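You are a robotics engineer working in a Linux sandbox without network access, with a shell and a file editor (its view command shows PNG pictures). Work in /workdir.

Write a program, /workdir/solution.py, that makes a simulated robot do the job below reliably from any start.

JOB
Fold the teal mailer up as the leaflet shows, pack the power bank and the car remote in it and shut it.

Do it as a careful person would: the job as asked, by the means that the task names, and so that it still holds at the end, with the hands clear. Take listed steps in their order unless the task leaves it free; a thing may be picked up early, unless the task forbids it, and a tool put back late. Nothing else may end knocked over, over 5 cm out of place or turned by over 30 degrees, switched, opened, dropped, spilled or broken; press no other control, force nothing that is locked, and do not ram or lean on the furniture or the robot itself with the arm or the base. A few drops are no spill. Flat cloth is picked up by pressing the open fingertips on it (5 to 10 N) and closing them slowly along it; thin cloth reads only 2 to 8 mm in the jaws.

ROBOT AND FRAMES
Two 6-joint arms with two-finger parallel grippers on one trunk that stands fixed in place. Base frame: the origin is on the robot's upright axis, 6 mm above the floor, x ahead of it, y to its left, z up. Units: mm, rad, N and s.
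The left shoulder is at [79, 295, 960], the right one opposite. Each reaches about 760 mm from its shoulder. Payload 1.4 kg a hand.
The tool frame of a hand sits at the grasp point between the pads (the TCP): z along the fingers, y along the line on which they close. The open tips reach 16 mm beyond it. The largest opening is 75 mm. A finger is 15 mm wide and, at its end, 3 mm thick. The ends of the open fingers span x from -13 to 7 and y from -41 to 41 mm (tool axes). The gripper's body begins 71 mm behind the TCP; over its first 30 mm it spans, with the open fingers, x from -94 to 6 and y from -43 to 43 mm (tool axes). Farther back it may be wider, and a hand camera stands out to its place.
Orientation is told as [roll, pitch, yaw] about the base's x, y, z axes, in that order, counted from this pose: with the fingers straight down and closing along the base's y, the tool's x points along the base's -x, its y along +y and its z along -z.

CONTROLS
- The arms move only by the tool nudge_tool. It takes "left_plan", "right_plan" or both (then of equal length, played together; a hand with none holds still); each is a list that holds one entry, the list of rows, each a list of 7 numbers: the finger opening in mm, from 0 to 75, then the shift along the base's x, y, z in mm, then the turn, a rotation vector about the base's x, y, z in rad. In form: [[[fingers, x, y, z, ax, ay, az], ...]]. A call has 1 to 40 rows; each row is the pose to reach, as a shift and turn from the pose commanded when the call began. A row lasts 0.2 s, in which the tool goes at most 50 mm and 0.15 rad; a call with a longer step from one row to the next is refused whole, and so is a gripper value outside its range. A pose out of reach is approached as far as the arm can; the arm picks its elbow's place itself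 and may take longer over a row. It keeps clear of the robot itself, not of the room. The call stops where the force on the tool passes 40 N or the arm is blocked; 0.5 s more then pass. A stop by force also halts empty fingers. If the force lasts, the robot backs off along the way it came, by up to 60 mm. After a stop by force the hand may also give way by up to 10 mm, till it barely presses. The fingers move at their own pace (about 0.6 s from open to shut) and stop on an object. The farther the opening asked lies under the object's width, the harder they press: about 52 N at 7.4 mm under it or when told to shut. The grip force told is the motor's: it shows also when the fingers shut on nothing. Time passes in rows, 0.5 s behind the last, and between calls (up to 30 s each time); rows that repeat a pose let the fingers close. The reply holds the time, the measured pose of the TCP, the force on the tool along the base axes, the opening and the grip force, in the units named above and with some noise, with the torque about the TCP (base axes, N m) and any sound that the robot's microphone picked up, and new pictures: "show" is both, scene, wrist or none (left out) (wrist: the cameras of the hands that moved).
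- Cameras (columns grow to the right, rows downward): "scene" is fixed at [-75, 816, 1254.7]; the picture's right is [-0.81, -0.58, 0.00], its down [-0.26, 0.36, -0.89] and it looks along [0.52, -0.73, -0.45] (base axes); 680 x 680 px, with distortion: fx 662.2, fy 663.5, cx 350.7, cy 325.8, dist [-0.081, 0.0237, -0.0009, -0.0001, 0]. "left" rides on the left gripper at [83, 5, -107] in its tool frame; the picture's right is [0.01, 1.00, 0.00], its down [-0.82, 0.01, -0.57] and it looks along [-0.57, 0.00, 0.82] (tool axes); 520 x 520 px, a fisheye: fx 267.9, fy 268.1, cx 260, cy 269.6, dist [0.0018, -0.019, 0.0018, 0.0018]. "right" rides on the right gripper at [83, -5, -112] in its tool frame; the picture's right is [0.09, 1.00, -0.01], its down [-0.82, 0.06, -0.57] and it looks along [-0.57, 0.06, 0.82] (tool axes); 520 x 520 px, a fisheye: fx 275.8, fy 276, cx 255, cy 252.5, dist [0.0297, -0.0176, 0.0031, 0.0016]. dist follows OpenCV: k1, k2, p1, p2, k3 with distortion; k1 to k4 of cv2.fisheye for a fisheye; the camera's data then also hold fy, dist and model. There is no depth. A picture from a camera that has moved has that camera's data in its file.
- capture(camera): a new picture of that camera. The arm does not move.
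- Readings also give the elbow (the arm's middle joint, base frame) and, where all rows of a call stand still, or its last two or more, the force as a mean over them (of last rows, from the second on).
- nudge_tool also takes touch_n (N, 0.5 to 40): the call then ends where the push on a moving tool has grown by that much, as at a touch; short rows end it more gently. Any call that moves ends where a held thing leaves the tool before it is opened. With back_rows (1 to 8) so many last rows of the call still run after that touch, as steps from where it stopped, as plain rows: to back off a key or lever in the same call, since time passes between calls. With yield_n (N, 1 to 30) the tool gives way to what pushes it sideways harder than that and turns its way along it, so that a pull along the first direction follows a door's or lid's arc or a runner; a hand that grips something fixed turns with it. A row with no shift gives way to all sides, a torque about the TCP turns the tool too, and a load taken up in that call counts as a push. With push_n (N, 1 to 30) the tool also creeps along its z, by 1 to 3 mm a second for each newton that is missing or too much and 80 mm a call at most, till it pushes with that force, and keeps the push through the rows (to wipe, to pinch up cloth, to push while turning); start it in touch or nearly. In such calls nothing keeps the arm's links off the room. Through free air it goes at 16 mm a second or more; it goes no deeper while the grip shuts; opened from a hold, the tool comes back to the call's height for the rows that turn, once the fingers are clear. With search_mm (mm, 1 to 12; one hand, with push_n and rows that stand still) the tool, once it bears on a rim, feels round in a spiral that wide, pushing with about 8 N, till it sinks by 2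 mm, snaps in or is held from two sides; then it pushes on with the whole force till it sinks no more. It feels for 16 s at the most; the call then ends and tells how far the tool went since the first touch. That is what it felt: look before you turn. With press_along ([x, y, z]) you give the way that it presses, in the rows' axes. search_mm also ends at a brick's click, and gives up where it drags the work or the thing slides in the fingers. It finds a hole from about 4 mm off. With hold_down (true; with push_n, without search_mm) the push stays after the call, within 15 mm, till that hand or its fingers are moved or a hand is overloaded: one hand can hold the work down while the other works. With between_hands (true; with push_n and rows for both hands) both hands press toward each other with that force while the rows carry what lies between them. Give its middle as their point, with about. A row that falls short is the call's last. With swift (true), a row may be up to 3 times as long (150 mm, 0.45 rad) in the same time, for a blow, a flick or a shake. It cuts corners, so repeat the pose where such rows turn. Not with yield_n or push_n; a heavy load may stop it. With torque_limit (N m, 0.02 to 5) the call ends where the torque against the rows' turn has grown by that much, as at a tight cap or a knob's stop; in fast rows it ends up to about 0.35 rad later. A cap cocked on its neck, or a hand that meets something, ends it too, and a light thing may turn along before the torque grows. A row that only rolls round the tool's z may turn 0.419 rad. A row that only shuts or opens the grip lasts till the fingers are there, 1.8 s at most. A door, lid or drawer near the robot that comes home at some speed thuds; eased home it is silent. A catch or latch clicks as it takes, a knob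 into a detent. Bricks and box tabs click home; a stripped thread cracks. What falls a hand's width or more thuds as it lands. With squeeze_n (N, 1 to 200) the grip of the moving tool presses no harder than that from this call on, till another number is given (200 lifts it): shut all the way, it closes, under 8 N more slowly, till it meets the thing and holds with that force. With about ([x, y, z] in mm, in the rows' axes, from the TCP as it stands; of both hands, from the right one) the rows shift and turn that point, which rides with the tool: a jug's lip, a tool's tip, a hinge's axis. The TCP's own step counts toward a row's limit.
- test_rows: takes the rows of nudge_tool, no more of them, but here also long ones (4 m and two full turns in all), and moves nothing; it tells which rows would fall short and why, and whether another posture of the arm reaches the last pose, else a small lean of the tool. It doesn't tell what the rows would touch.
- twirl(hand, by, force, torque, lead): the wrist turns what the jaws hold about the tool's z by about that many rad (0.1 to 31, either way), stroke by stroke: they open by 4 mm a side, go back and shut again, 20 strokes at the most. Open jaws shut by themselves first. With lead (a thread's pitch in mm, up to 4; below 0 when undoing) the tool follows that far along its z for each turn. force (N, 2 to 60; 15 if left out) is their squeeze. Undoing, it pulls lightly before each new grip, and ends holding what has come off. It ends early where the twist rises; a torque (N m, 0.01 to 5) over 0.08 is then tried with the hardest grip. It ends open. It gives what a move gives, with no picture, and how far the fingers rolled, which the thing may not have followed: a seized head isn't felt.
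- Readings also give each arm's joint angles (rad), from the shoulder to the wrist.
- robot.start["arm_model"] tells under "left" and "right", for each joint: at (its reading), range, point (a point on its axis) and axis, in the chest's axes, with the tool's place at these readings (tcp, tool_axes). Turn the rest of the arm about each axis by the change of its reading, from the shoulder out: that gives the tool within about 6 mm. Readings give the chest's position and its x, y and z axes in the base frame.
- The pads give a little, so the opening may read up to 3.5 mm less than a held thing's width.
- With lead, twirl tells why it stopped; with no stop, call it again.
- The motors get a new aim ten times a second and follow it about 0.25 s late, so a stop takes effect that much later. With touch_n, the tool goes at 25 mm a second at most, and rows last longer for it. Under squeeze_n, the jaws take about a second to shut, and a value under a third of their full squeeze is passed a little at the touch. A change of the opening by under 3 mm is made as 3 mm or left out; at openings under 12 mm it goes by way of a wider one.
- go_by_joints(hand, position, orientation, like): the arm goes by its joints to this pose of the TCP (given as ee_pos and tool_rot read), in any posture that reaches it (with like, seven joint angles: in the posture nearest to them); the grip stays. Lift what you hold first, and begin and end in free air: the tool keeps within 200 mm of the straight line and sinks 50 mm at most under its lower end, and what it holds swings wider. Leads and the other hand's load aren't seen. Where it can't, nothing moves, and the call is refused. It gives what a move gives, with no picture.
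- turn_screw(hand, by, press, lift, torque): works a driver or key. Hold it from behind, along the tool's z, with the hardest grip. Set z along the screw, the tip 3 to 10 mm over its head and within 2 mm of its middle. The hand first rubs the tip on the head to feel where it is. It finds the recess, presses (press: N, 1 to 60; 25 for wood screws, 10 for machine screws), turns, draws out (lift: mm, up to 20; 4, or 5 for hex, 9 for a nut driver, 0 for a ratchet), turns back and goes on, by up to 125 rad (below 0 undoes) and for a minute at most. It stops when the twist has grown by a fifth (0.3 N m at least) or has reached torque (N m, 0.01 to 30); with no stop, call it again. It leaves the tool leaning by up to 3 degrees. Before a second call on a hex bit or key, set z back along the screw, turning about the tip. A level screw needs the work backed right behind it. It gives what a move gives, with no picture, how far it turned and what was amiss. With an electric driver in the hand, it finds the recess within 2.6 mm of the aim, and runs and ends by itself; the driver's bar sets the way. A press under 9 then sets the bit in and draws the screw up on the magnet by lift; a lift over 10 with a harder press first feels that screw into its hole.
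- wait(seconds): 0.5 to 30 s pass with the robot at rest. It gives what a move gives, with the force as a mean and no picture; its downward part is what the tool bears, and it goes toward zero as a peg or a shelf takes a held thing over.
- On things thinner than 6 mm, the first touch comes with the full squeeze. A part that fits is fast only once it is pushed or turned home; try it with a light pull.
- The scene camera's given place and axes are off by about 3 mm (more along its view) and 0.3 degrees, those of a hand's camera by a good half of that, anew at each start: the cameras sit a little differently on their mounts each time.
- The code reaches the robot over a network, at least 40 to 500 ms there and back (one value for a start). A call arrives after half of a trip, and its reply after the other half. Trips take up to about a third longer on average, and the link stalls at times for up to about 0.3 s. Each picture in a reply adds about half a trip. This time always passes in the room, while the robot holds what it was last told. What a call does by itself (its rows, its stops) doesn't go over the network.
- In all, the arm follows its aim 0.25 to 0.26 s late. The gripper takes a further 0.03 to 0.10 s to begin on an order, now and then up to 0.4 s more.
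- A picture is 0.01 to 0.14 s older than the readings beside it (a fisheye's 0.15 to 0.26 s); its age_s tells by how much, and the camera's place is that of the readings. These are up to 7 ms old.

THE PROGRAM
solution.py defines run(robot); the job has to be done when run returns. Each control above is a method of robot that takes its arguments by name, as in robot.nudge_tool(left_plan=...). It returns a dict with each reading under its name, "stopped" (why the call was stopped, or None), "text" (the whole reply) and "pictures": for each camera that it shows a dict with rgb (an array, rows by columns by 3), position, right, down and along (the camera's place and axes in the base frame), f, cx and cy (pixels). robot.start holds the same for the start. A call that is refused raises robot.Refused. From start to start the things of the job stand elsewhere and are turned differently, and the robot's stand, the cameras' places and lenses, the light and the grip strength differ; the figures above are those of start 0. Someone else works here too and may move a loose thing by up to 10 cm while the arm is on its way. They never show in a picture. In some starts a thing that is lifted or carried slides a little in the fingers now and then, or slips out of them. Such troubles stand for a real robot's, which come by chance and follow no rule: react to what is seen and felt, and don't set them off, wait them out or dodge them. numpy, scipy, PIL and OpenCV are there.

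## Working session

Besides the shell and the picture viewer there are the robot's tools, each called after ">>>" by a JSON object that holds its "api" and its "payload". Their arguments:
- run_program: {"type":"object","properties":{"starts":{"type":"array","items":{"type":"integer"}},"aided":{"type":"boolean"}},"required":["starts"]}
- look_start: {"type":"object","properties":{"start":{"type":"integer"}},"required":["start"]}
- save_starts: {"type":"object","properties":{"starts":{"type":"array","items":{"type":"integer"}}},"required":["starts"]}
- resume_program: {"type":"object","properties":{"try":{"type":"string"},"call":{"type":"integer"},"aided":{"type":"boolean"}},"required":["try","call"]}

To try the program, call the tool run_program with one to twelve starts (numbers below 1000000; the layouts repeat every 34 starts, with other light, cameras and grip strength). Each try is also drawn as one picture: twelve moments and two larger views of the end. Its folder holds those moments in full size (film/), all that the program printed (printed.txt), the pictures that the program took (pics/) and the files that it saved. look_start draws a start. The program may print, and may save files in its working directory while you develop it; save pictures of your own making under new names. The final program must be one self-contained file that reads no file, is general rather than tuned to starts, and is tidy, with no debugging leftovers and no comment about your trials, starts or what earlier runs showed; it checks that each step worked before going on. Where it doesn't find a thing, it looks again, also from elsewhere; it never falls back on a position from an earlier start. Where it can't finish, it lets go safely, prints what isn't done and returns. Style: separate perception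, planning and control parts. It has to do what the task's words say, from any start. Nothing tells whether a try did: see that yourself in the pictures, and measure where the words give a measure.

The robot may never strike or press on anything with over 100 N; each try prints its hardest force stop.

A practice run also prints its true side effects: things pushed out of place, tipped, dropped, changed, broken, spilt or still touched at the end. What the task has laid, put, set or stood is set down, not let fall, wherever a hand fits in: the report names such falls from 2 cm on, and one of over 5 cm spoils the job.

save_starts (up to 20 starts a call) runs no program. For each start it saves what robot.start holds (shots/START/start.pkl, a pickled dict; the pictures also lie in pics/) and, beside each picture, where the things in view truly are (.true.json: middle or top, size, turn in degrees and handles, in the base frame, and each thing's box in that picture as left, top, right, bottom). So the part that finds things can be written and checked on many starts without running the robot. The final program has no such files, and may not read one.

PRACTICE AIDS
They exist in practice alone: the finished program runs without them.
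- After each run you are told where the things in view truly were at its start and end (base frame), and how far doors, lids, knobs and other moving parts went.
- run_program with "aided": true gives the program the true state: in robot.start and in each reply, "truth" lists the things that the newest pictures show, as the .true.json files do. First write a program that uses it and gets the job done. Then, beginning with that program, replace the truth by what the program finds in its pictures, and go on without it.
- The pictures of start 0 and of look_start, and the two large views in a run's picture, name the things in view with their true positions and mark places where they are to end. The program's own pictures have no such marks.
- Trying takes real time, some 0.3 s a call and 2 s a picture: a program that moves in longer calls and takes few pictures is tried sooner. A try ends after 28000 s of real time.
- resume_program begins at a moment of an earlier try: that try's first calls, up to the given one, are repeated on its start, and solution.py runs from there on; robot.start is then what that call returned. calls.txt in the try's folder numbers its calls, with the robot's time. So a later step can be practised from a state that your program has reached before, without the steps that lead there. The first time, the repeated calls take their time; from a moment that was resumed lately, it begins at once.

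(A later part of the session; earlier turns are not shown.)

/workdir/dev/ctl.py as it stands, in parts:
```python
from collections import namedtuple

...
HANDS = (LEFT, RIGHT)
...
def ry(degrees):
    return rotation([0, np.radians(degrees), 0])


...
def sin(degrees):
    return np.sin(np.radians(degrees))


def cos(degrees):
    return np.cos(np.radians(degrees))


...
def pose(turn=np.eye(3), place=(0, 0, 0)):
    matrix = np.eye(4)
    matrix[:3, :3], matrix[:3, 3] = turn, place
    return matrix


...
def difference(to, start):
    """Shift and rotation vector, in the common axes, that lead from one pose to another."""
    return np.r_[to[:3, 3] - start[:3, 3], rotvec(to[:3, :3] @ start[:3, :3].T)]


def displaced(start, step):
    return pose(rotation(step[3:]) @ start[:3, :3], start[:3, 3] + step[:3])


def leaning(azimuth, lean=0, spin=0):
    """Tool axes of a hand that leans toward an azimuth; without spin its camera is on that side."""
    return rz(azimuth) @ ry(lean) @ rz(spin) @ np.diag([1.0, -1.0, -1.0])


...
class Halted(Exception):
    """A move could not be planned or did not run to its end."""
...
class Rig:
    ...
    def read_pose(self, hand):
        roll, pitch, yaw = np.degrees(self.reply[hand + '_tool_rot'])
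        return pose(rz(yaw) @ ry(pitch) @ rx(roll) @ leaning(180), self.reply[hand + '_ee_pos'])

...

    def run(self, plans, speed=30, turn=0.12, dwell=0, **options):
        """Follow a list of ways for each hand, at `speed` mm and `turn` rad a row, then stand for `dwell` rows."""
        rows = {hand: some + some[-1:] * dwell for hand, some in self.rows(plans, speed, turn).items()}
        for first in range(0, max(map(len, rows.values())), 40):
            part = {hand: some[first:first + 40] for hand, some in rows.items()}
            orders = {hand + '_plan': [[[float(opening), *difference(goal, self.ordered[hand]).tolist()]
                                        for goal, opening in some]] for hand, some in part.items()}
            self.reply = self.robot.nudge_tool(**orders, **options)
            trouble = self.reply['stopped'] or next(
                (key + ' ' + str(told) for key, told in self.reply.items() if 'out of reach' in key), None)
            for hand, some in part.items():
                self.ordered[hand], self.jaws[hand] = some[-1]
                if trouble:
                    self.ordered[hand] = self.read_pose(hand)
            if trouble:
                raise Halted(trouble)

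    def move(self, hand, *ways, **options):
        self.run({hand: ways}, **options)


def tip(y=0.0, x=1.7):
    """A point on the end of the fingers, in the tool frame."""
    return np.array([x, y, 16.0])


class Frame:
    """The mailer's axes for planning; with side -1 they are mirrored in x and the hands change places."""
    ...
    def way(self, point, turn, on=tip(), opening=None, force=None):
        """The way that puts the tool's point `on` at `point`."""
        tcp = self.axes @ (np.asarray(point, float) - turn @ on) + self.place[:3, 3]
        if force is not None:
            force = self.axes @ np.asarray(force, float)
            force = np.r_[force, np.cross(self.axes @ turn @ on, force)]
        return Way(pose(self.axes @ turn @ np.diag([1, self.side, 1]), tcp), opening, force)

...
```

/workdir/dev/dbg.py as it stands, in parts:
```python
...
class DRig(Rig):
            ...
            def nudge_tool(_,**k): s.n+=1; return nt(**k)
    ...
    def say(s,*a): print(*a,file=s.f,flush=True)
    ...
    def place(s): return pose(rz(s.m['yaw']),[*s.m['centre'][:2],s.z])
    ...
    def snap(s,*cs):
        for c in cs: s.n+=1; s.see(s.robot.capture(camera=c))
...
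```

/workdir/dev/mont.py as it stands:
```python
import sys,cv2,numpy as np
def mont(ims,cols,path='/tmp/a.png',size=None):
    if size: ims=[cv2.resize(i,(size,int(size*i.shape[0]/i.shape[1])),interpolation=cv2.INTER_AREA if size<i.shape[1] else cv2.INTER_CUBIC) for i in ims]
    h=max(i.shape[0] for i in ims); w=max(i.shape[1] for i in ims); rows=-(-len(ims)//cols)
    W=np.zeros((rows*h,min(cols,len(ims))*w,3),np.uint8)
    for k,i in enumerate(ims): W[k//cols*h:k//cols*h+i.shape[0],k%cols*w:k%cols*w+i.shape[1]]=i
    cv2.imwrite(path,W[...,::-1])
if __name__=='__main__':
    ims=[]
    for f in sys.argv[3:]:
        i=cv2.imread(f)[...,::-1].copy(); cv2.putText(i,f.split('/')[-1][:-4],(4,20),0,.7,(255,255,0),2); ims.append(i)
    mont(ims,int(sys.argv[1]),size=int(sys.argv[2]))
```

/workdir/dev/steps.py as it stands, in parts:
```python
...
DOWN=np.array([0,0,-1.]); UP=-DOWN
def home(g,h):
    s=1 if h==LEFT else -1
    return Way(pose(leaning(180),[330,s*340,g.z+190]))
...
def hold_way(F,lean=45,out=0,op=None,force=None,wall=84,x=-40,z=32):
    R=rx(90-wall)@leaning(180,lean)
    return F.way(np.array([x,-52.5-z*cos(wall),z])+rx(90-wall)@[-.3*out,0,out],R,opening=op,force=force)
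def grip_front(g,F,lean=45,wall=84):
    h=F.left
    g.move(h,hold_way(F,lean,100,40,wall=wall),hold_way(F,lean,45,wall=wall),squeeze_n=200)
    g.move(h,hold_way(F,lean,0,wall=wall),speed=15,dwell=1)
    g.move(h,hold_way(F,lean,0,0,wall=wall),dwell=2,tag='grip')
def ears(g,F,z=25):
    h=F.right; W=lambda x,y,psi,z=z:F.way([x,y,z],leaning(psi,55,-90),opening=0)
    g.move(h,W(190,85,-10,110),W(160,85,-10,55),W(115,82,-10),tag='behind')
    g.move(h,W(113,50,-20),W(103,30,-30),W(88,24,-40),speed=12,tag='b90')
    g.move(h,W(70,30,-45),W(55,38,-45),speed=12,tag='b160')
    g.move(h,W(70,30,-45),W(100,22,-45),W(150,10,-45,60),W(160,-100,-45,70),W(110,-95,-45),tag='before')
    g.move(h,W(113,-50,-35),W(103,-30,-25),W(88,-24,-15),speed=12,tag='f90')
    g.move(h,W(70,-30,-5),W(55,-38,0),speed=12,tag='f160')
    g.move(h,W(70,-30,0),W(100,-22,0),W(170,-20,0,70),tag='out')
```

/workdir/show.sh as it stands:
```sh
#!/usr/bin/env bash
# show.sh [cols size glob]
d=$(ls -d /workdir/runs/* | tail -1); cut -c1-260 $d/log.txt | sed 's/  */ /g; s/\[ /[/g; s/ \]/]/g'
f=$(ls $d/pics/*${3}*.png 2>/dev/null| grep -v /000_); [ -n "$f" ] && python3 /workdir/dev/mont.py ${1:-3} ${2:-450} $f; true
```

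View /tmp/a.png

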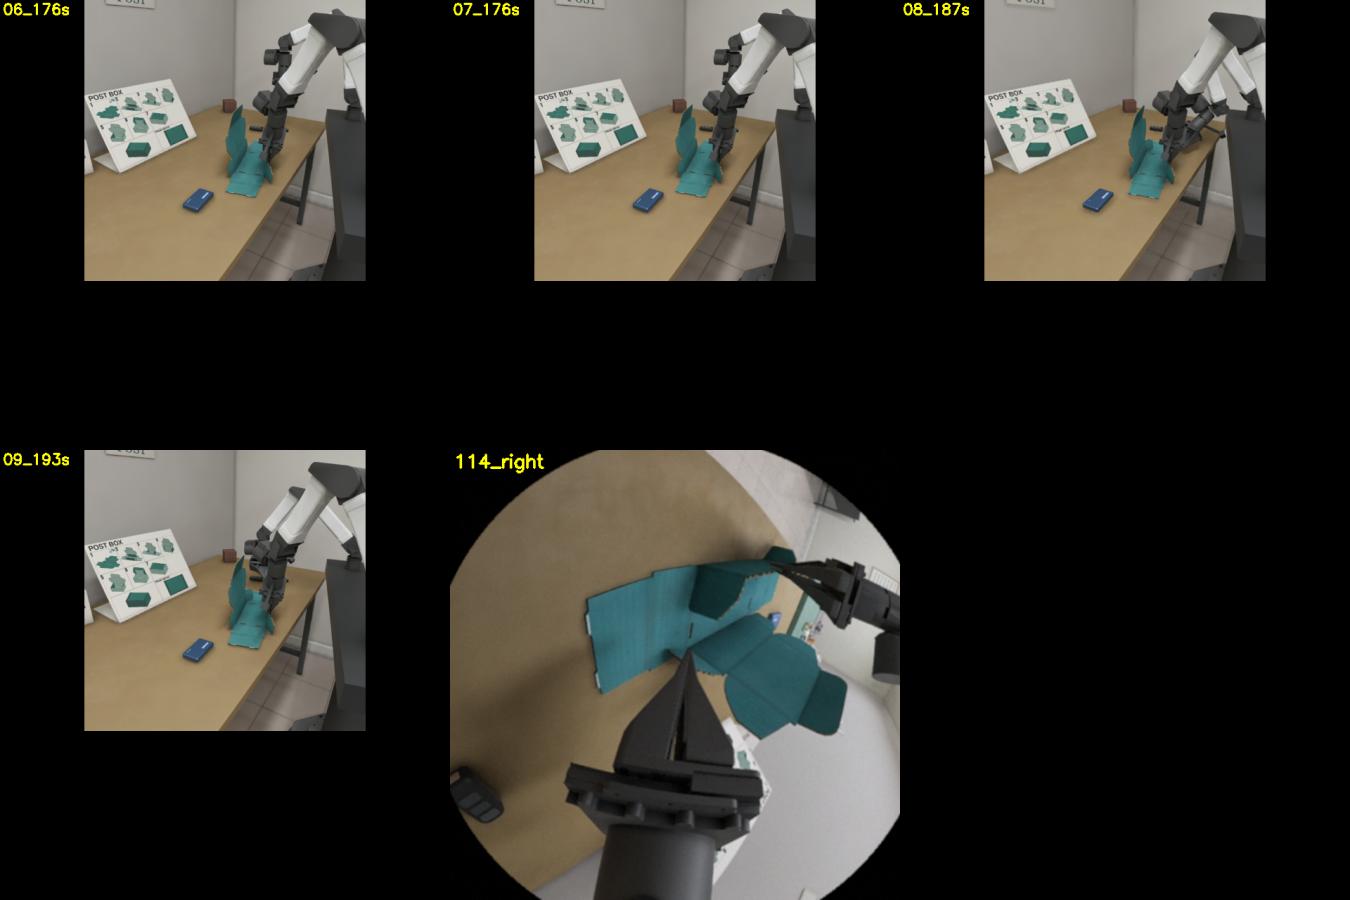

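```bash
cd /workdir; python - <<'EOF'
s=open('dev/steps.py').read()
s=s[:s.index('def ears')]+'''def ear_way(F,s,a,psi,r=38,z=16,n=0,y0=54):
    """s=+1 back ear, -1 front ear"""
    e=np.array([cos(a),-s*sin(a),0]); t=np.array([-sin(a),-s*cos(a),0])
    return F.way(np.array([85,s*y0,z])+e*r-t*5,leaning(psi,50,-90),opening=0,force=t*n)
def ears(g,F):
    h=F.right; W=lambda x,y,psi,z:F.way([x,y,z],leaning(psi,50,-90),opening=0)
    g.move(h,W(200,85,-10,110),W(165,85,-10,55),ear_way(F,1,-30,-5),tag='behind')
    g.move(h,*[ear_way(F,1,a,p,n=n) for a,p,n in ((0,-10,0),(20,-15,1),(45,-25,2),(70,-35,2),(90,-40,2))],speed=12,tag='b90')
    g.move(h,*[ear_way(F,1,a,-45,r,n=2) for a,r in ((115,36),(140,34),(165,34))],speed=12,tag='b160')
    g.move(h,*[ear_way(F,1,a,-45,34) for a in (130,95,60)],W(150,10,-45,60),W(160,-105,-45,70),ear_way(F,-1,-60,-45,45),tag='before')
    g.move(h,*[ear_way(F,-1,a,p,n=n) for a,p,n in ((-30,-45,0),(0,-40,1),(20,-35,1),(45,-25,2),(70,-20,2),(90,-15,2))],speed=12,tag='f90')
    g.move(h,*[ear_way(F,-1,a,p,r,n=2) for a,p,r in ((115,-10,36),(140,-5,34),(165,0,34))],speed=12,tag='f160')
    g.move(h,*[ear_way(F,-1,a,0,34) for a in (130,95,60)],W(170,-20,0,70),tag='out')
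'''
open('dev/steps.py','w').write(s)
EOF
cat > solution.py <<'EOF'
import sys; sys.path.insert(0,'/workdir/dev')
from dbg import *
from steps import *
def run(robot):
  g=DRig(robot); L,R=HANDS
  try:
    F=Frame(g.place()); ears(g,F)
    g.move(L,hold_way(F,25,0,30),dwell=2); g.move(L,hold_way(F,25,60),home(g,L),tag='off'); g.snap('scene')
    F=Frame(g.place(),-1)
    g.move(R,F.way([-120,-60,150],leaning(200,40)))
    grip_front(g,F,45); ears(g,F); g.snap('left')
  except Halted as e: g.say('HALT',e)
EOF
python dev/mock.py 38:75
```

```text
mock ok, 50 s [] ['20 f160 l e[ 0 -6  1', '21 out l e[0 0 0] F[']
```

>>> {"api": "resume_program", "payload": {"try": "038_start27", "call": 75, "aided": true}}

```text
start 27: the program ran to its end; ended at 219 s after 18 calls; force stops 0; side effects: post box front is still touched; picture: runs/039_start27/film.png
truly, at the start (base frame, mm): teal mailer middle [452.0, -17.0, 734.0], turned -91.0 degrees; power bank middle [521.0, 287.0, 740.0], turned -98.0 degrees; teal mailer inside top [456.0, -17.0, 735.0], turned -91.0 degrees; car remote middle [495.0, -349.0, 741.0], turned -1.0 degrees; teal mailer left front ear middle [373.0, 91.0, 734.0], turned to -0.0 degrees (shut 90.0, open 0.0); teal mailer front wall middle [371.0, -17.0, 734.0], turned to 0.0 degrees (shut 90.0, open 0.0); teal mailer left outer wall middle [453.0, 100.0, 734.0], turned to -0.0 degrees (shut 90.0, open 0.0); teal mailer left wall top middle [454.0, 132.0, 734.0], turned to 0.0 degrees (shut 90.0, open 0.0); teal mailer right front ear middle [371.0, -124.0, 734.0], turned to -0.0 degrees (shut 90.0, open 0.0); teal mailer left inner wall middle [454.0, 164.0, 734.0], turned to 0.0 degrees (shut 90.0, open 0.0); teal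 mailer right outer wall middle [451.0, -135.0, 734.0], turned to -0.0 degrees (shut 90.0, open 0.0); teal mailer right wall top middle [451.0, -167.0, 734.0], turned to 0.0 degrees (shut 90.0, open 0.0); teal mailer right inner wall middle [450.0, -199.0, 734.0], turned to 0.0 degrees (shut 90.0, open 0.0); teal mailer left back ear middle [533.0, 90.0, 734.0], turned to 0.0 degrees (shut 90.0, open 0.0); teal mailer back wall middle [534.0, -18.0, 734.0], turned to -0.0 degrees (shut 90.0, open 0.0); teal mailer right back ear middle [531.0, -126.0, 734.0], turned to 0.0 degrees (shut 90.0, open 0.0)
truly, at the end (base frame, mm): teal mailer middle [422.0, 4.0, 734.0], turned -89.0 degrees; power bank middle [521.0, 287.0, 740.0], turned -98.0 degrees; teal mailer inside top [426.0, 4.0, 735.0], turned -89.0 degrees; car remote middle [495.0, -349.0, 741.0], turned -1.0 degrees; teal mailer right front ear middle [391.0, -83.0, 764.0], turned to 86.0 degrees (shut 90.0, open 0.0); teal mailer front wall middle [367.0, 3.0, 762.0], turned to 83.9 degrees (shut 90.0, open 0.0); teal mailer left front ear middle [352.0, 107.0, 760.0], turned to -32.9 degrees (shut 90.0, open 0.0); teal mailer right outer wall middle [424.0, -114.0, 734.0], turned to 0.3 degrees (shut 90.0, open 0.0); teal mailer right back ear middle [467.0, -83.0, 768.0], turned to 82.7 degrees (shut 90.0, open 0.0); teal mailer right wall top middle [425.0, -146.0, 734.0], turned to -0.1 degrees (shut 90.0, open 0.0); teal mailer back wall middle [487.0, 5.0, 760.0], turned to 65.4 degrees (shut 90.0, open 0.0); teal mailer left wall top middle [419.0, 154.0, 734.0], turned to 0.0 degrees (shut 90.0, open 0.0); teal mailer left inner wall middle [419.0, 185.0, 734.0], turned to -0.0 degrees (shut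 90.0, open 0.0); teal mailer left outer wall middle [420.0, 121.0, 734.0], turned to 0.0 degrees (shut 90.0, open 0.0); teal mailer right inner wall middle [425.0, -178.0, 734.0], turned to 0.1 degrees (shut 90.0, open 0.0); teal mailer right lid wing middle [521.0, -92.0, 834.0], turned to 0.1 degrees (shut 90.0, open 0.0)
truly, parts that move: teal mailer left front ear turns from 90 (shut) to 0 (open) degrees: -0 at the start, -33 to -0 on the way, -32.9 at the end; teal mailer front wall turns from 90 (shut) to 0 (open) degrees: 0 at the start, 0 to 84.5 on the way, 83.9 at the end; teal mailer left outer wall turns from 90 (shut) to 0 (open) degrees: -0 at the start, -0 to -0 on the way, 0 at the end; teal mailer left wall top turns from 90 (shut) to 0 (open) degrees: 0 at the start, 0 to 0 on the way, 0 at the end; teal mailer right front ear turns from 90 (shut) to 0 (open) degrees: -0 at the start, -33 to 169 on the way, 86 at the end; teal mailer left inner wall turns from 90 (shut) to 0 (open) degrees: 0 at the start, 0 to 0 on the way, -0 at the end; teal mailer right outer wall turns from 90 (shut) to 0 (open) degrees: -0 at the start, -0 to 0.4 on the way, 0.3 at the end; teal mailer right wall top turns from 90 (shut) to 0 (open) degrees: 0 at the start, -0.1 to 0 on the way, -0.1 at the end
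```

```bash
cd /workdir; bash show.sh 3 450
```

```text
76 behind r e[0 -2 3] F[0 -3 2] o0/40 |422 4 734 y-89 t0| rbe=-7 rfe=-33 bw=80 tf=18 lbe=-7 fw=83 lfe=-33
77 b90 r e[-2 -3 2] F[0 2 -3] o0/39 |422 4 734 y-89 t0| rbe=91 bw=83
78 b160 r e[-1 4 3] F[0 0 -1] o0/40 |422 4 734 y-89 t0| rbe=163 bw=67
79 before r e[-1 0 -2] F[1 0 1] o0/40 |422 4 734 y-89 t0| rbe=83
80 f90 r e[-1 -1 2] F[1 -2 1] o0/40 |422 4 734 y-89 t0| rfe=88
81 f160 r e[1 -3 1] F[0 -1 1] o0/39 |422 4 734 y-89 t0| rfe=169
82 out r e[0 0 -1] F[0 0 -1] o0/40 |422 4 734 y-89 t0| rfe=86
84 off l e[-1 -1 -2] F[0 -3 0] o30/0 |422 4 734 y-89 t0|
89 grip r e[0 -1 1] F[1 -1 1] o2/54 |421 4 734 y-89 t0|
90 behind l e[0 0 2] F[-1 -2 3] o0/42 |421 4 734 y-89 t0| lbe=-3
91 b90 l e[0 0 2] F[0 0 -3] o0/41 |420 5 734 y-88 t0| bw=83 lbe=90
92 b160 l e[1 5 4] F[0 -1 0] o0/42 |422 4 734 y-89 t0| bw=65 lbe=165
93 before l e[-52 -8 49] F[0 -1 2] o0/41 |422 4 734 y-89 t0|
HALT left hand out of reach, approached as far as the arm can row 11 (row 11: the arm would meet the robot's body; short by 19.0 mm and 0.0 rad)
```

```bash
cd /workdir; python - <<'EOF'
s=open('dev/steps.py').read()
s=s[:s.index('def ears')]+'''def back_ear(g,F):
    h=F.right; W=lambda x,y,psi,z:F.way([x,y,z],leaning(psi,50,-90),opening=0)
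    g.move(h,W(200,85,-10,110),W(165,85,-10,55),ear_way(F,1,-30,-5))
    g.move(h,*[ear_way(F,1,a,p,r,n=n) for a,p,r,n in ((0,-10,38,0),(20,-15,38,1),(45,-25,38,2),(70,-35,38,2),(90,-40,38,2),(115,-45,36,2),(140,-45,34,2),(160,-45,34,2))],speed=12,tag='b160')
    g.move(h,*[ear_way(F,1,a,-45,34) for a in (130,95,60)],W(150,10,-35,50))
def front_ear(g,F):
    h=F.right; W=lambda x,y,psi,z:F.way([x,y,z],leaning(psi,50,-90),opening=0)
    g.move(h,W(165,-40,-20,40),W(160,-105,-20,30),ear_way(F,-1,-60,-20,48),tag='before')
    g.move(h,*[ear_way(F,-1,a,p,r,n=n) for a,p,r,n in ((-30,-20,40,0),(0,-20,38,1),(20,-20,38,1),(45,-20,38,2),(70,-20,38,2),(90,-15,38,2),(115,-10,36,2),(140,-5,34,2),(155,0,34,2))],speed=12,tag='f160')
    g.move(h,*[ear_way(F,-1,a,0,34) for a in (130,95,60)],W(170,-20,0,50),tag='out')
def right_back(g,F):
    h=F.right; W=lambda x,y,psi,z:F.way([x,y,z],leaning(psi,50,-90),opening=0)
    g.move(h,W(170,90,10,45),W(72,90,10,30),tag='behind')
    g.move(h,W(72,58,10,30),speed=12,tag='upright')
    g.move(h,W(72,75,10,30),W(170,75,10,45),tag='off')
def tilted(F,a,up):
    s=F.side; return Frame(F.place@pose(place=[-88*s,0,up])@pose(ry(-a*s))@pose(place=[88*s,0,0]),s)
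def side_way(F,x,z,roll,op,force=None,y=-5,lean=35,jaws=None):
    return F.way([x,y,z],ry(roll)@leaning(270,lean),tip(op/2+1.5,4),op if jaws is None else jaws,force)
def side_up(g,F):
    h=F.right; arc=lambda a,r,roll,lean,op=0,n=0:side_way(F,88+r*cos(a)+3*sin(a),r*sin(a)-3*cos(a),roll,op,n*np.array([-sin(a),0,cos(a)]),lean=lean)
    g.run({F.left:[hold_way(tilted(F,6,4),45,wall=89)],h:[side_way(F,235,50,48,0,lean=10),side_way(F,230,8,48,0,lean=10)]},tag='tilt')
    g.move(h,side_way(F,192,8,48,0,lean=10),speed=15,tag='under')
    g.run({F.left:[hold_way(F,45,wall=89,force=DOWN*8)],h:[arc(15,100,48,10)]},tag='down')
    g.move(h,arc(35,95,48,15,0,1),arc(55,92,45,25,0,1.5),arc(75,90,40,35,0,2),arc(90,90,35,35,0,2),speed=15,tag='up')
'''
open('dev/steps.py','w').write(s)
EOF
cat > solution.py <<'EOF'
import sys; sys.path.insert(0,'/workdir/dev')
from dbg import *
from steps import *
def run(robot):
  g=DRig(robot); L,R=HANDS
  try:
    F=Frame(g.place(),-1); h=L
    g.move(h,*[ear_way(F,1,a,-45,34) for a in (130,95,60)],F.way([150,10,50],leaning(-35,50,-90)))
    front_ear(g,F); right_back(g,F); side_up(g,F); g.snap('left','scene')
    S=lambda *a,**k:side_way(F,*a,**k)
    g.move(h,S(75,92,30,20,[-3,0,0]),S(58,82,30,40,[-3,0,-2]),S(46,66,30,55,[-1,0,-4]),speed=10,tag='flat',dwell=2); g.snap('left')
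    g.move(h,S(46,55,25,52,[0,0,-4]),S(50,42,20,42,[1,0,-4]),speed=8,tag='dip',dwell=2); g.snap('left')
    g.move(h,S(58,30,10,32,[1,0,-4]),S(68,24,3,20,[0,0,-3]),speed=8,tag='deep',dwell=2); g.snap('left')
    g.move(h,S(78,22,0,10,[0,0,-2],jaws=0),speed=8,tag='pinch',dwell=3); g.snap('left')
  except Halted as e: g.say('HALT',e)
EOF
python dev/mock.py 39:92
```

```text
mock ok, 30 s [] ['18 deep l e[-4 -5 -4', '20 pinch l e[-2 -3 -']
```

>>> {"api": "resume_program", "payload": {"try": "039_start27", "call": 92, "aided": true}}

```text
start 27: the program ran to its end; ended at 246 s after 18 calls; force stops 0; side effects: post box front is still touched; post box left side is still touched; post box left inner is still touched; picture: runs/040_start27/film.png
truly, at the start (base frame, mm): teal mailer middle [452.0, -17.0, 734.0], turned -91.0 degrees; power bank middle [521.0, 287.0, 740.0], turned -98.0 degrees; teal mailer inside top [456.0, -17.0, 735.0], turned -91.0 degrees; car remote middle [495.0, -349.0, 741.0], turned -1.0 degrees; teal mailer left front ear middle [373.0, 91.0, 734.0], turned to -0.0 degrees (shut 90.0, open 0.0); teal mailer front wall middle [371.0, -17.0, 734.0], turned to 0.0 degrees (shut 90.0, open 0.0); teal mailer left outer wall middle [453.0, 100.0, 734.0], turned to -0.0 degrees (shut 90.0, open 0.0); teal mailer left wall top middle [454.0, 132.0, 734.0], turned to 0.0 degrees (shut 90.0, open 0.0); teal mailer right front ear middle [371.0, -124.0, 734.0], turned to -0.0 degrees (shut 90.0, open 0.0); teal mailer left inner wall middle [454.0, 164.0, 734.0], turned to 0.0 degrees (shut 90.0, open 0.0); teal mailer right outer wall middle [451.0, -135.0, 734.0], turned to -0.0 degrees (shut 90.0, open 0.0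); teal mailer right wall top middle [451.0, -167.0, 734.0], turned to 0.0 degrees (shut 90.0, open 0.0); teal mailer right inner wall middle [450.0, -199.0, 734.0], turned to 0.0 degrees (shut 90.0, open 0.0); teal mailer left back ear middle [533.0, 90.0, 734.0], turned to 0.0 degrees (shut 90.0, open 0.0); teal mailer back wall middle [534.0, -18.0, 734.0], turned to -0.0 degrees (shut 90.0, open 0.0); teal mailer right back ear middle [531.0, -126.0, 734.0], turned to 0.0 degrees (shut 90.0, open 0.0)
truly, at the end (base frame, mm): teal mailer middle [422.0, 2.0, 734.0], turned -89.0 degrees; power bank middle [521.0, 287.0, 740.0], turned -98.0 degrees; car remote middle [495.0, -349.0, 741.0], turned -1.0 degrees; teal mailer left inner wall middle [421.0, 77.0, 767.0], turned to 92.8 degrees (shut 90.0, open 0.0); teal mailer left outer wall middle [420.0, 91.0, 763.0], turned to 88.9 degrees (shut 90.0, open 0.0); teal mailer left front ear middle [391.0, 87.0, 762.0], turned to 89.4 degrees (shut 90.0, open 0.0); teal mailer left wall top middle [420.0, 88.0, 793.0], turned to 71.3 degrees (shut 90.0, open 0.0); teal mailer right front ear middle [393.0, -85.0, 762.0], turned to 85.9 degrees (shut 90.0, open 0.0); teal mailer left back ear middle [455.0, 87.0, 765.0], turned to 89.2 degrees (shut 90.0, open 0.0); teal mailer front wall middle [369.0, 1.0, 762.0], turned to 89.4 degrees (shut 90.0, open 0.0); teal mailer right outer wall middle [423.0, -116.0, 734.0], turned to 0.8 degrees (shut 90.0, open 0.0); teal mailer right back ear middle [458.0, -86.0, 765.0], turned to 82.6 degrees (shut 90.0, open 0.0); teal mailer back wall middle [479.0, 3.0, 763.0], turned to 80.0 degrees (shut 90.0, open 0.0); teal mailer left lid wing middle [492.0, 101.0, 842.0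], turned to -1.2 degrees (shut 90.0, open 0.0); teal mailer right wall top middle [423.0, -148.0, 735.0], turned to 0.1 degrees (shut 90.0, open 0.0); teal mailer lid middle [492.0, 3.0, 841.0], turned to 0.6 degrees (shut 90.0, open 0.0)
truly, parts that move: teal mailer left front ear turns from 90 (shut) to 0 (open) degrees: -0 at the start, -33.8 to 157.8 on the way, 89.4 at the end; teal mailer front wall turns from 90 (shut) to 0 (open) degrees: 0 at the start, 0 to 89.6 on the way, 89.4 at the end; teal mailer left outer wall turns from 90 (shut) to 0 (open) degrees: -0 at the start, -0 to 89.8 on the way, 88.9 at the end; teal mailer left wall top turns from 90 (shut) to 0 (open) degrees: 0 at the start, 0 to 75.8 on the way, 71.3 at the end; teal mailer right front ear turns from 90 (shut) to 0 (open) degrees: -0 at the start, -33 to 169 on the way, 85.9 at the end; teal mailer left inner wall turns from 90 (shut) to 0 (open) degrees: 0 at the start, 0 to 92.8 on the way, 92.8 at the end; teal mailer right outer wall turns from 90 (shut) to 0 (open) degrees: -0 at the start, -0 to 5.2 on the way, 0.8 at the end; teal mailer right wall top turns from 90 (shut) to 0 (open) degrees: 0 at the start, -0.1 to 0.1 on the way, 0.1 at the end
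```

```bash
cd /workdir; bash show.sh 3 450
```

```text
94 before l e[-1 -1 1] F[0 -1 3] o0/41 |424 3 734 y-89 t0| rbe=83 rfe=86 bw=66 tf=18 lbe=83 fw=84 lfe=-34
95 f160 l e[-1 -2 -1] F[-1 0 1] o0/41 |423 3 734 y-89 t0| lfe=158
96 out l e[-1 -2 -3] F[1 -2 0] o0/41 |423 3 734 y-89 t0| lfe=80
97 behind l e[-6 1 2] F[-6 2 4] o0/42 |425 0 734 y-92 t0| bw=69
98 upright l e[-5 0 1] F[-7 4 2] o0/41 |425 -1 734 y-92 t0| bw=82 llw=6
99 off l e[1 0 1] F[0 -6 1] o0/42 |424 2 734 y-90 t0| bw=80 llw=-1
100 tilt r e[1 0 0] F[1 0 0] o2/54 l e[0 1 1] F[1 -2 2] o0/42 |422 4 744 y-89 t6| row=5 fw=88
101 under l e[0 0 -1] F[-1 1 -1] o0/42 |422 4 744 y-89 t6|
102 down r e[3 -2 0] F[6 0 14] o3/54 l e[-2 1 -2] F[-1 2 -1] o0/42 |422 1 734 y-89 t0| row=1 fw=90 low=12 lwt=7 liw=6
103 up l e[1 -1 1] F[-2 -1 0] o0/41 |422 1 734 y-89 t0| lbe=88 low=85 lfe=89
106 flat l e[2 0 2] F[0 0 3] o55/1 |422 1 734 y-89 t0| low=90 lwt=55 liw=29
108 dip l e[-4 -1 -2] F[1 -1 2] o42/0 |422 1 734 y-89 t0| low=88 lwt=76 liw=58
110 deep l e[2 0 0] F[1 -1 1] o20/2 |422 2 734 y-89 t0| lwt=71 liw=93
HALT stopped in row 5 (left hand): the held thing left the tool; the commanded pose is now the measured one
```

View /tmp/a.png

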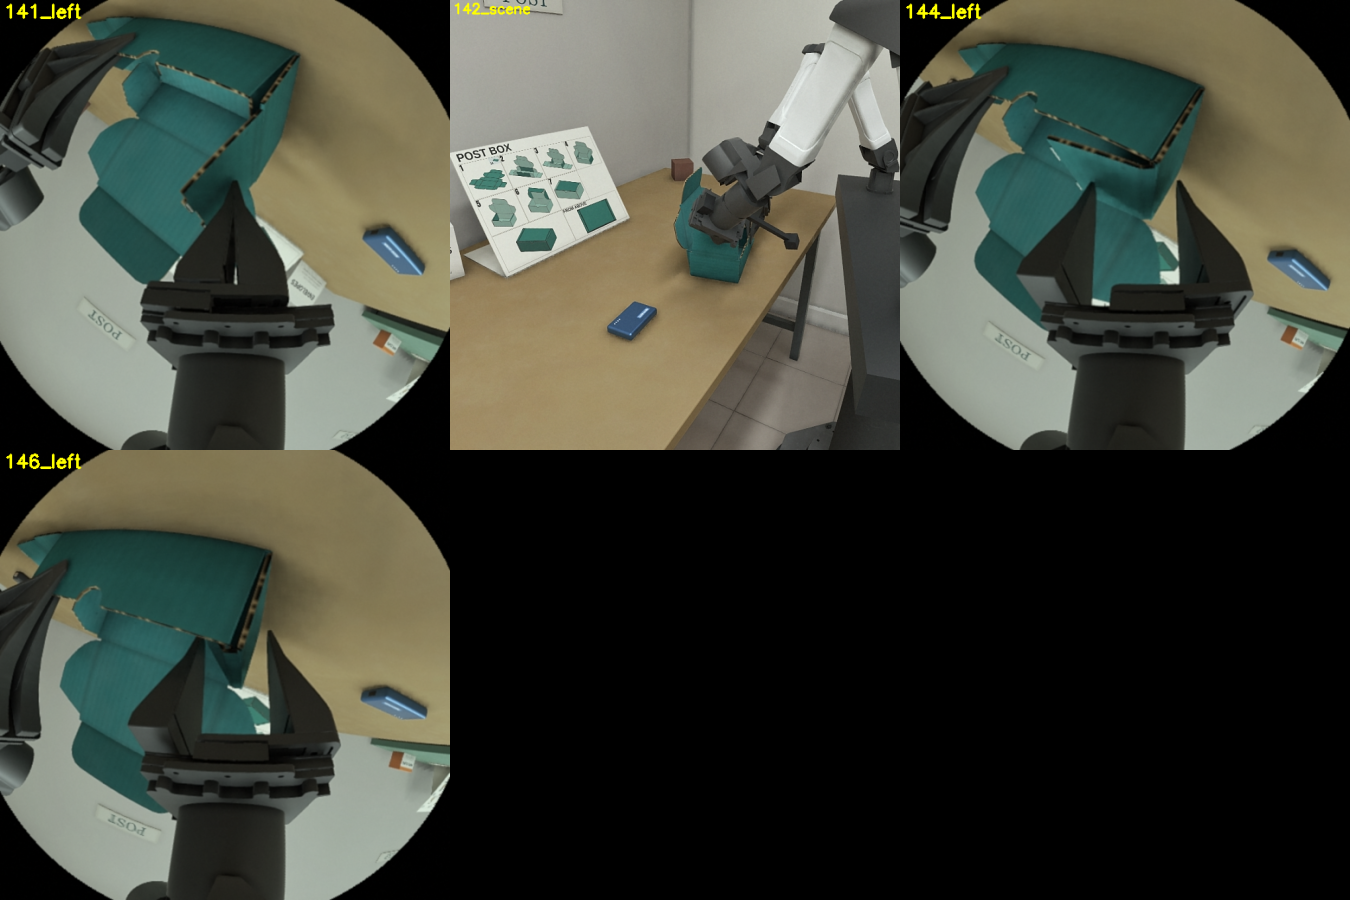

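```bash
cd /workdir; python - <<'EOF'
s=open('dev/ctl.py').read()
a=s.index('    def run(self, plans'); b=s.index('    def move(self')
s=s[:a]+'''    def run(self, plans, speed=30, turn=0.12, dwell=0, carrying=False, **options):
        """Follow a list of ways for each hand, at `speed` mm and `turn` rad a row, then stand for `dwell` rows."""
        rows = {hand: some + some[-1:] * dwell for hand, some in self.rows(plans, speed, turn).items()}
        first = 0
        while first < max(map(len, rows.values())):
            part = {hand: some[first:first + 40] for hand, some in rows.items()}
            orders = {hand + '_plan': [[[float(opening), *difference(goal, self.ordered[hand]).tolist()]
                                        for goal, opening in some]] for hand, some in part.items()}
            self.reply = self.robot.nudge_tool(**orders, **options)
            trouble = self.reply['stopped'] or next(
                (key + ' ' + str(told) for key, told in self.reply.items() if 'out of reach' in key), None)
            for hand, some in part.items():
                self.ordered[hand], self.jaws[hand] = some[-1]
                if trouble:
                    self.ordered[hand] = self.read_pose(hand)
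            if not trouble:
                first += 40
            elif 'left the tool' in trouble and not carrying:
                row = re.search(r'row (\\d+)', trouble)
                first += int(row[1]) - 1 if row else max(map(len, part.values())) - 1
                rows = {hand: self.rejoined(hand, some[first:]) for hand, some in rows.items()}
                first = 0
            else:
                raise Halted(trouble)

    def rejoined(self, hand, rows):
        """The rows, led in from where the hand was stopped."""
        step = difference(rows[0][0], self.ordered[hand])
        return [(displaced(self.ordered[hand], step * part), rows[0][1]) for part in (1 / 3, 2 / 3)] + rows

'''+s[b:]
s=s.replace("from collections import namedtuple","import re\nfrom collections import namedtuple")
open('dev/ctl.py','w').write(s)
s=open('dev/steps.py').read()
a=s.index('def right_back'); b=s.index('def tilted')
s=s[:a]+'''def right_back(g,F):
    h=F.right; W=lambda x,y,psi,z:F.way([x,y,z],leaning(psi,50,-90),opening=0)
    g.move(h,W(170,125,0,75),W(92,125,0,80),tag='behind')
    g.move(h,W(92,54,0,80),speed=12,tag='upright')
    g.move(h,W(92,85,0,80),W(170,85,0,75),tag='off')
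'''+s[b:]
a=s.index('def side_up')
s=s[:a]+'''def side_hold(F,force=None,x=80,z=24,jaws=0):
    return side_way(Frame(F.place,-F.side),x,z,0,9,force,jaws=jaws)
def side_up(g,F,hold):
    h=F.right; arc=lambda a,r,roll,lean,op=0,n=0:side_way(F,88+r*cos(a)+3*sin(a),r*sin(a)-3*cos(a),roll,op,n*np.array([-sin(a),0,cos(a)]),lean=lean)
    g.run({F.left:[hold(tilted(F,6,4),None)],h:[side_way(F,235,50,48,0,lean=10),side_way(F,230,8,48,0,lean=10)]},tag='tilt')
    g.move(h,side_way(F,192,8,48,0,lean=10),speed=15)
    g.run({F.left:[hold(F,DOWN*6)],h:[arc(15,100,48,10)]},tag='down')
    g.move(h,arc(35,95,48,15,0,1),arc(55,92,45,25,0,1.5),arc(75,90,40,35,0,2),arc(90,90,35,35,0,2),speed=15,tag='up')
def side_roll(g,F):
    S=lambda *a,**k:side_way(F,*a,**k); h=F.right
    g.move(h,S(75,92,30,20,[-3,0,0]),S(58,82,30,40,[-3,0,-2]),S(46,66,30,55,[-1,0,-4]),S(46,55,25,52,[0,0,-4]),S(50,42,20,42,[1,0,-4]),S(58,30,10,32,[1,0,-4]),S(68,24,3,20,[0,0,-3]),speed=8,tag='deep')
    g.move(h,S(78,22,0,10,[0,0,-2],jaws=0),speed=8,tag='pinch',dwell=3)
'''
open('dev/steps.py','w').write(s)
EOF
cat > solution.py <<'EOF'
import sys; sys.path.insert(0,'/workdir/dev')
from dbg import *
from steps import *
def run(robot):
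  g=DRig(robot); L,R=HANDS
  try:
    F=Frame(g.place(),-1); h=L
    S=lambda *a,**k:side_way(F,*a,**k)
    g.move(h,S(78,22,0,10,[0,0,-2],jaws=0),speed=8,tag='pinch',dwell=3); g.say(g.reply['text'][-300:] if 'text' in g.reply else '')
    g.move(h,S(68,22,0,30),tag='open',dwell=3); g.snap('left')
    g.move(h,S(78,22,0,10,[0,0,-2],jaws=0),speed=8,tag='pinch',dwell=3)
    g.move(R,hold_way(F,45,0,25,wall=89),dwell=2); g.move(R,hold_way(F,45,70),F.way([-170,-50,110],leaning(190,45)),tag='off')
    F=Frame(g.place()); g.move(R,F.way([190,0,90],leaning(0,50,-90),opening=0))
    right_back(g,F); side_up(g,F,side_hold); side_roll(g,F); g.snap('right','scene')
  except Halted as e: g.say('HALT',e)
EOF
python dev/mock.py 40:110
```

```text
mock ok, 11 s ['HALT out of reach: [ 552. -178.  819.] [-0.06  0.81  1.54  0.91  0.71 -0.14]'] ['7 behind r e[  98 -1', 'HALT out of reach: [']
```

```bash
cd /workdir; sed -i 's/right_back(g,F); side_up/side_up/' solution.py; python dev/mock.py 40:110
```

```text
mock ok, 23 s [] ['12 deep r e[ 3 -6 -4', '13 pinch r e[ 2 -4 -']
```

>>> {"api": "resume_program", "payload": {"try": "040_start27", "call": 110, "aided": true}}

```text
start 27: the program ran to its end; ended at 270 s after 15 calls; force stops 0; side effects: post box right side is still touched; post box right inner is still touched; post box left side is still touched; post box left inner is still touched; picture: runs/041_start27/film.png
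truly, at the start (base frame, mm): teal mailer middle [452.0, -17.0, 734.0], turned -91.0 degrees; power bank middle [521.0, 287.0, 740.0], turned -98.0 degrees; teal mailer inside top [456.0, -17.0, 735.0], turned -91.0 degrees; car remote middle [495.0, -349.0, 741.0], turned -1.0 degrees; teal mailer left front ear middle [373.0, 91.0, 734.0], turned to -0.0 degrees (shut 90.0, open 0.0); teal mailer front wall middle [371.0, -17.0, 734.0], turned to 0.0 degrees (shut 90.0, open 0.0); teal mailer left outer wall middle [453.0, 100.0, 734.0], turned to -0.0 degrees (shut 90.0, open 0.0); teal mailer left wall top middle [454.0, 132.0, 734.0], turned to 0.0 degrees (shut 90.0, open 0.0); teal mailer right front ear middle [371.0, -124.0, 734.0], turned to -0.0 degrees (shut 90.0, open 0.0); teal mailer left inner wall middle [454.0, 164.0, 734.0], turned to 0.0 degrees (shut 90.0, open 0.0); teal mailer right outer wall middle [451.0, -135.0, 734.0], turned to -0.0 degrees (shut 90.0, open 0.0); teal mailer right wall top middle [451.0, -167.0, 734.0], turned to 0.0 degrees (shut 90.0, open 0.0); teal mailer right inner wall middle [450.0, -199.0, 734.0], turned to 0.0 degrees (shut 90.0, open 0.0); teal mailer left back ear middle [533.0, 90.0, 734.0], turned to 0.0 degrees (shut 90.0, open 0.0); teal mailer back wall middle [534.0, -18.0, 734.0], turned to -0.0 degrees (shut 90.0, open 0.0); teal mailer right back ear middle [531.0, -126.0, 734.0], turned to 0.0 degrees (shut 90.0, open 0.0)
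truly, at the end (base frame, mm): teal mailer middle [420.0, 10.0, 734.0], turned -88.0 degrees; power bank middle [521.0, 287.0, 740.0], turned -98.0 degrees; car remote middle [495.0, -349.0, 741.0], turned -1.0 degrees; teal mailer right wall top middle [423.0, -74.0, 793.0], turned to 68.5 degrees (shut 90.0, open 0.0); teal mailer left inner wall middle [417.0, 92.0, 766.0], turned to 112.7 degrees (shut 90.0, open 0.0); teal mailer left outer wall middle [416.0, 98.0, 763.0], turned to 90.4 degrees (shut 90.0, open 0.0); teal mailer right inner wall middle [423.0, -71.0, 766.0], turned to 111.5 degrees (shut 90.0, open 0.0); teal mailer left front ear middle [387.0, 94.0, 762.0], turned to 89.9 degrees (shut 90.0, open 0.0); teal mailer right outer wall middle [423.0, -78.0, 763.0], turned to 90.4 degrees (shut 90.0, open 0.0); teal mailer left wall top middle [417.0, 95.0, 793.0], turned to 67.3 degrees (shut 90.0, open 0.0); teal mailer right front ear middle [393.0, -76.0, 762.0], turned to 89.9 degrees (shut 90.0, open 0.0); teal mailer right back ear middle [457.0, -73.0, 764.0], turned to 90.0 degrees (shut 90.0, open 0.0); teal mailer left back ear middle [450.0, 96.0, 764.0], turned to 89.9 degrees (shut 90.0, open 0.0); teal mailer right lid wing middle [491.0, -85.0, 842.0], turned to 0.1 degrees (shut 90.0, open 0.0); teal mailer front wall middle [367.0, 8.0, 762.0], turned to 89.5 degrees (shut 90.0, open 0.0); teal mailer back wall middle [476.0, 12.0, 763.0], turned to 81.7 degrees (shut 90.0, open 0.0)
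truly, parts that move: teal mailer left front ear turns from 90 (shut) to 0 (open) degrees: -0 at the start, -33.8 to 157.8 on the way, 89.9 at the end; teal mailer front wall turns from 90 (shut) to 0 (open) degrees: 0 at the start, 0 to 89.6 on the way, 89.5 at the end; teal mailer left outer wall turns from 90 (shut) to 0 (open) degrees: -0 at the start, -0 to 90.4 on the way, 90.4 at the end; teal mailer left wall top turns from 90 (shut) to 0 (open) degrees: 0 at the start, 0 to 75.8 on the way, 67.3 at the end; teal mailer right front ear turns from 90 (shut) to 0 (open) degrees: -0 at the start, -0 to 89.9 on the way, 89.9 at the end; teal mailer left inner wall turns from 90 (shut) to 0 (open) degrees: 0 at the start, 0 to 112.8 on the way, 112.7 at the end; teal mailer right outer wall turns from 90 (shut) to 0 (open) degrees: -0 at the start, -0 to 90.4 on the way, 90.4 at the end; teal mailer right wall top turns from 90 (shut) to 0 (open) degrees: 0 at the start, -0.1 to 82.2 on the way, 68.5 at the end
```

```bash
cd /workdir; bash show.sh 3 450
```

```text
111 pinch l e[0 -1 1] F[-1 -1 2] o8/48 |422 2 734 y-89 t0| rbe=83 rfe=86 bw=80 tf=18 lbe=90 fw=89 low=90 lwt=70 lfe=90 liw=110

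right_grip_force: 54.0
right_joint angles: [0.492, 0.541, 0.0, 2.126, 0.044, 0.892, -0.946]
right_elbow: [197.8, -226.0, 1185.8]
left joints allow a turn about the tool's z of: [2.618, -1.571]
chest position: [-0.0, -0.0, 960.0]
chest axes: [[1.0, 0.0, 0.0001], [0.0, 1.0, 0.0], [-0.0001, 0.0, 1.0]]
112 open l e[2 0 1] F[0 0 1] o30/0 |422 2 734 y-89 t0| lwt=64 liw=98
114 pinch l e[0 -1 0] F[1 1 2] o8/54 |421 2 734 y-89 t0| lwt=68 liw=112
116 off r e[-10 6 8] F[0 0 -1] o24/0 |421 2 734 y-89 t0|
118 tilt l e[-2 -2 -2] F[1 0 -1] o8/54 r e[-8 5 12] F[0 -2 1] o0/42 |418 6 745 y-89 t5|
120 down l e[-7 -4 -3] F[-5 -4 7] o8/54 r e[-5 7 5] F[4 2 0] o0/42 |419 11 734 y-88 t0| riw=9 rwt=10 row=11
121 up r e[-11 5 10] F[1 -1 0] o0/42 |420 11 734 y-88 t0| riw=6 rwt=7 row=85 rbe=88 rfe=89
122 deep r e[-7 5 11] F[3 -2 5] o18/3 |420 10 734 y-88 t0| riw=78 rwt=82 row=89
123 pinch r e[-8 6 12] F[3 -3 5] o8/36 |420 10 734 y-88 t0| riw=112 rwt=68 rbe=90
```

View /tmp/a.png

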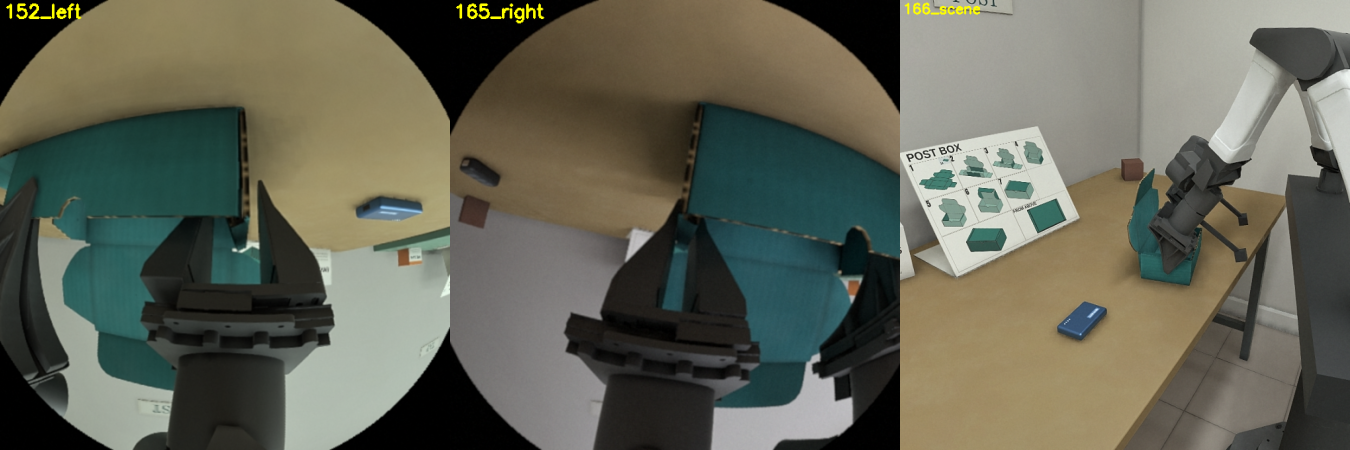

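```bash
cd /workdir; python - <<'EOF'
s=open('dev/ctl.py').read()
a=s.index('    def run(self, plans'); b=s.index('    def move(self')
s=s[:a]+'''    def run(self, plans, speed=30, turn=0.12, dwell=0, carrying=False, **options):
        """Follow a list of ways for each hand, at `speed` mm and `turn` rad a row, then stand for `dwell` rows."""
        rows = {hand: some + some[-1:] * dwell for hand, some in self.rows(plans, speed, turn).items()}
        stops = 0
        while any(rows.values()):
            part = {hand: some[:40] for hand, some in rows.items()}
            orders = {hand + '_plan': [[[float(opening), *difference(goal, self.ordered[hand]).tolist()]
                                        for goal, opening in some]] for hand, some in part.items()}
            self.reply = self.robot.nudge_tool(**orders, **options)
            options = {}
            for hand, some in part.items():
                self.ordered[hand], self.jaws[hand] = some[-1]
            trouble = self.reply['stopped'] or next(
                (key + ' ' + str(told) for key, told in self.reply.items() if 'out of reach' in key), None)
            if not trouble:
                rows = {hand: some[40:] for hand, some in rows.items()}
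                continue
            row = re.search(r'row (\\d+)', trouble)
            rows = {hand: rows.get(hand, [])[int(row[1]) - 1 if row else 40:] or [(self.ordered[hand], self.jaws[hand])]
                    for hand in HANDS}
            self.ordered = {hand: self.read_pose(hand) for hand in HANDS}
            stops += 1
            if 'left the tool' not in trouble or carrying or stops > 6:
                raise Halted(trouble)
            rows = {hand: self.rejoined(hand, some) for hand, some in rows.items()}
            rows = {hand: some + some[-1:] * (max(map(len, rows.values())) - len(some)) for hand, some in rows.items()}

    def rejoined(self, hand, rows):
        """The rows, led in from where the hand was stopped."""
        step = difference(rows[0][0], self.ordered[hand])
        return [(displaced(self.ordered[hand], step * part), rows[0][1]) for part in (1 / 3, 2 / 3)] + rows

'''+s[b:]
open('dev/ctl.py','w').write(s)
EOF
cat > solution.py <<'EOF'
import sys; sys.path.insert(0,'/workdir/dev')
from dbg import *
from steps import *
def run(robot):
  g=DRig(robot); L,R=HANDS; g.ordered[R]=g.read_pose(R)
  try:
    F=Frame(g.place(),-1); h=L
    S=lambda *a,**k:side_way(F,*a,**k)
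    g.move(h,S(68,34,0,22),speed=8,tag='high',dwell=2)
    g.move(h,S(78,34,0,10,jaws=0),speed=8,tag='pinch',dwell=6,squeeze_n=12)
    for z,f in ((32,6),(30,12),(27,17),(22,20),(16,22)): g.move(h,S(78,z,0,10,[0,0,-f],jaws=0),speed=5,tag='push%d'%f)
    g.move(h,S(78,20,0,10,jaws=10),speed=8)
    g.move(h,S(68,20,0,30),tag='open',dwell=3); g.snap('left')
  except Halted as e: g.say('HALT',e)
EOF
python dev/mock.py 40:110
```

```text
mock ok, 13 s [] ['7 push22 l e[-22 -39', '9 open l e[0 0 0] F[']
```

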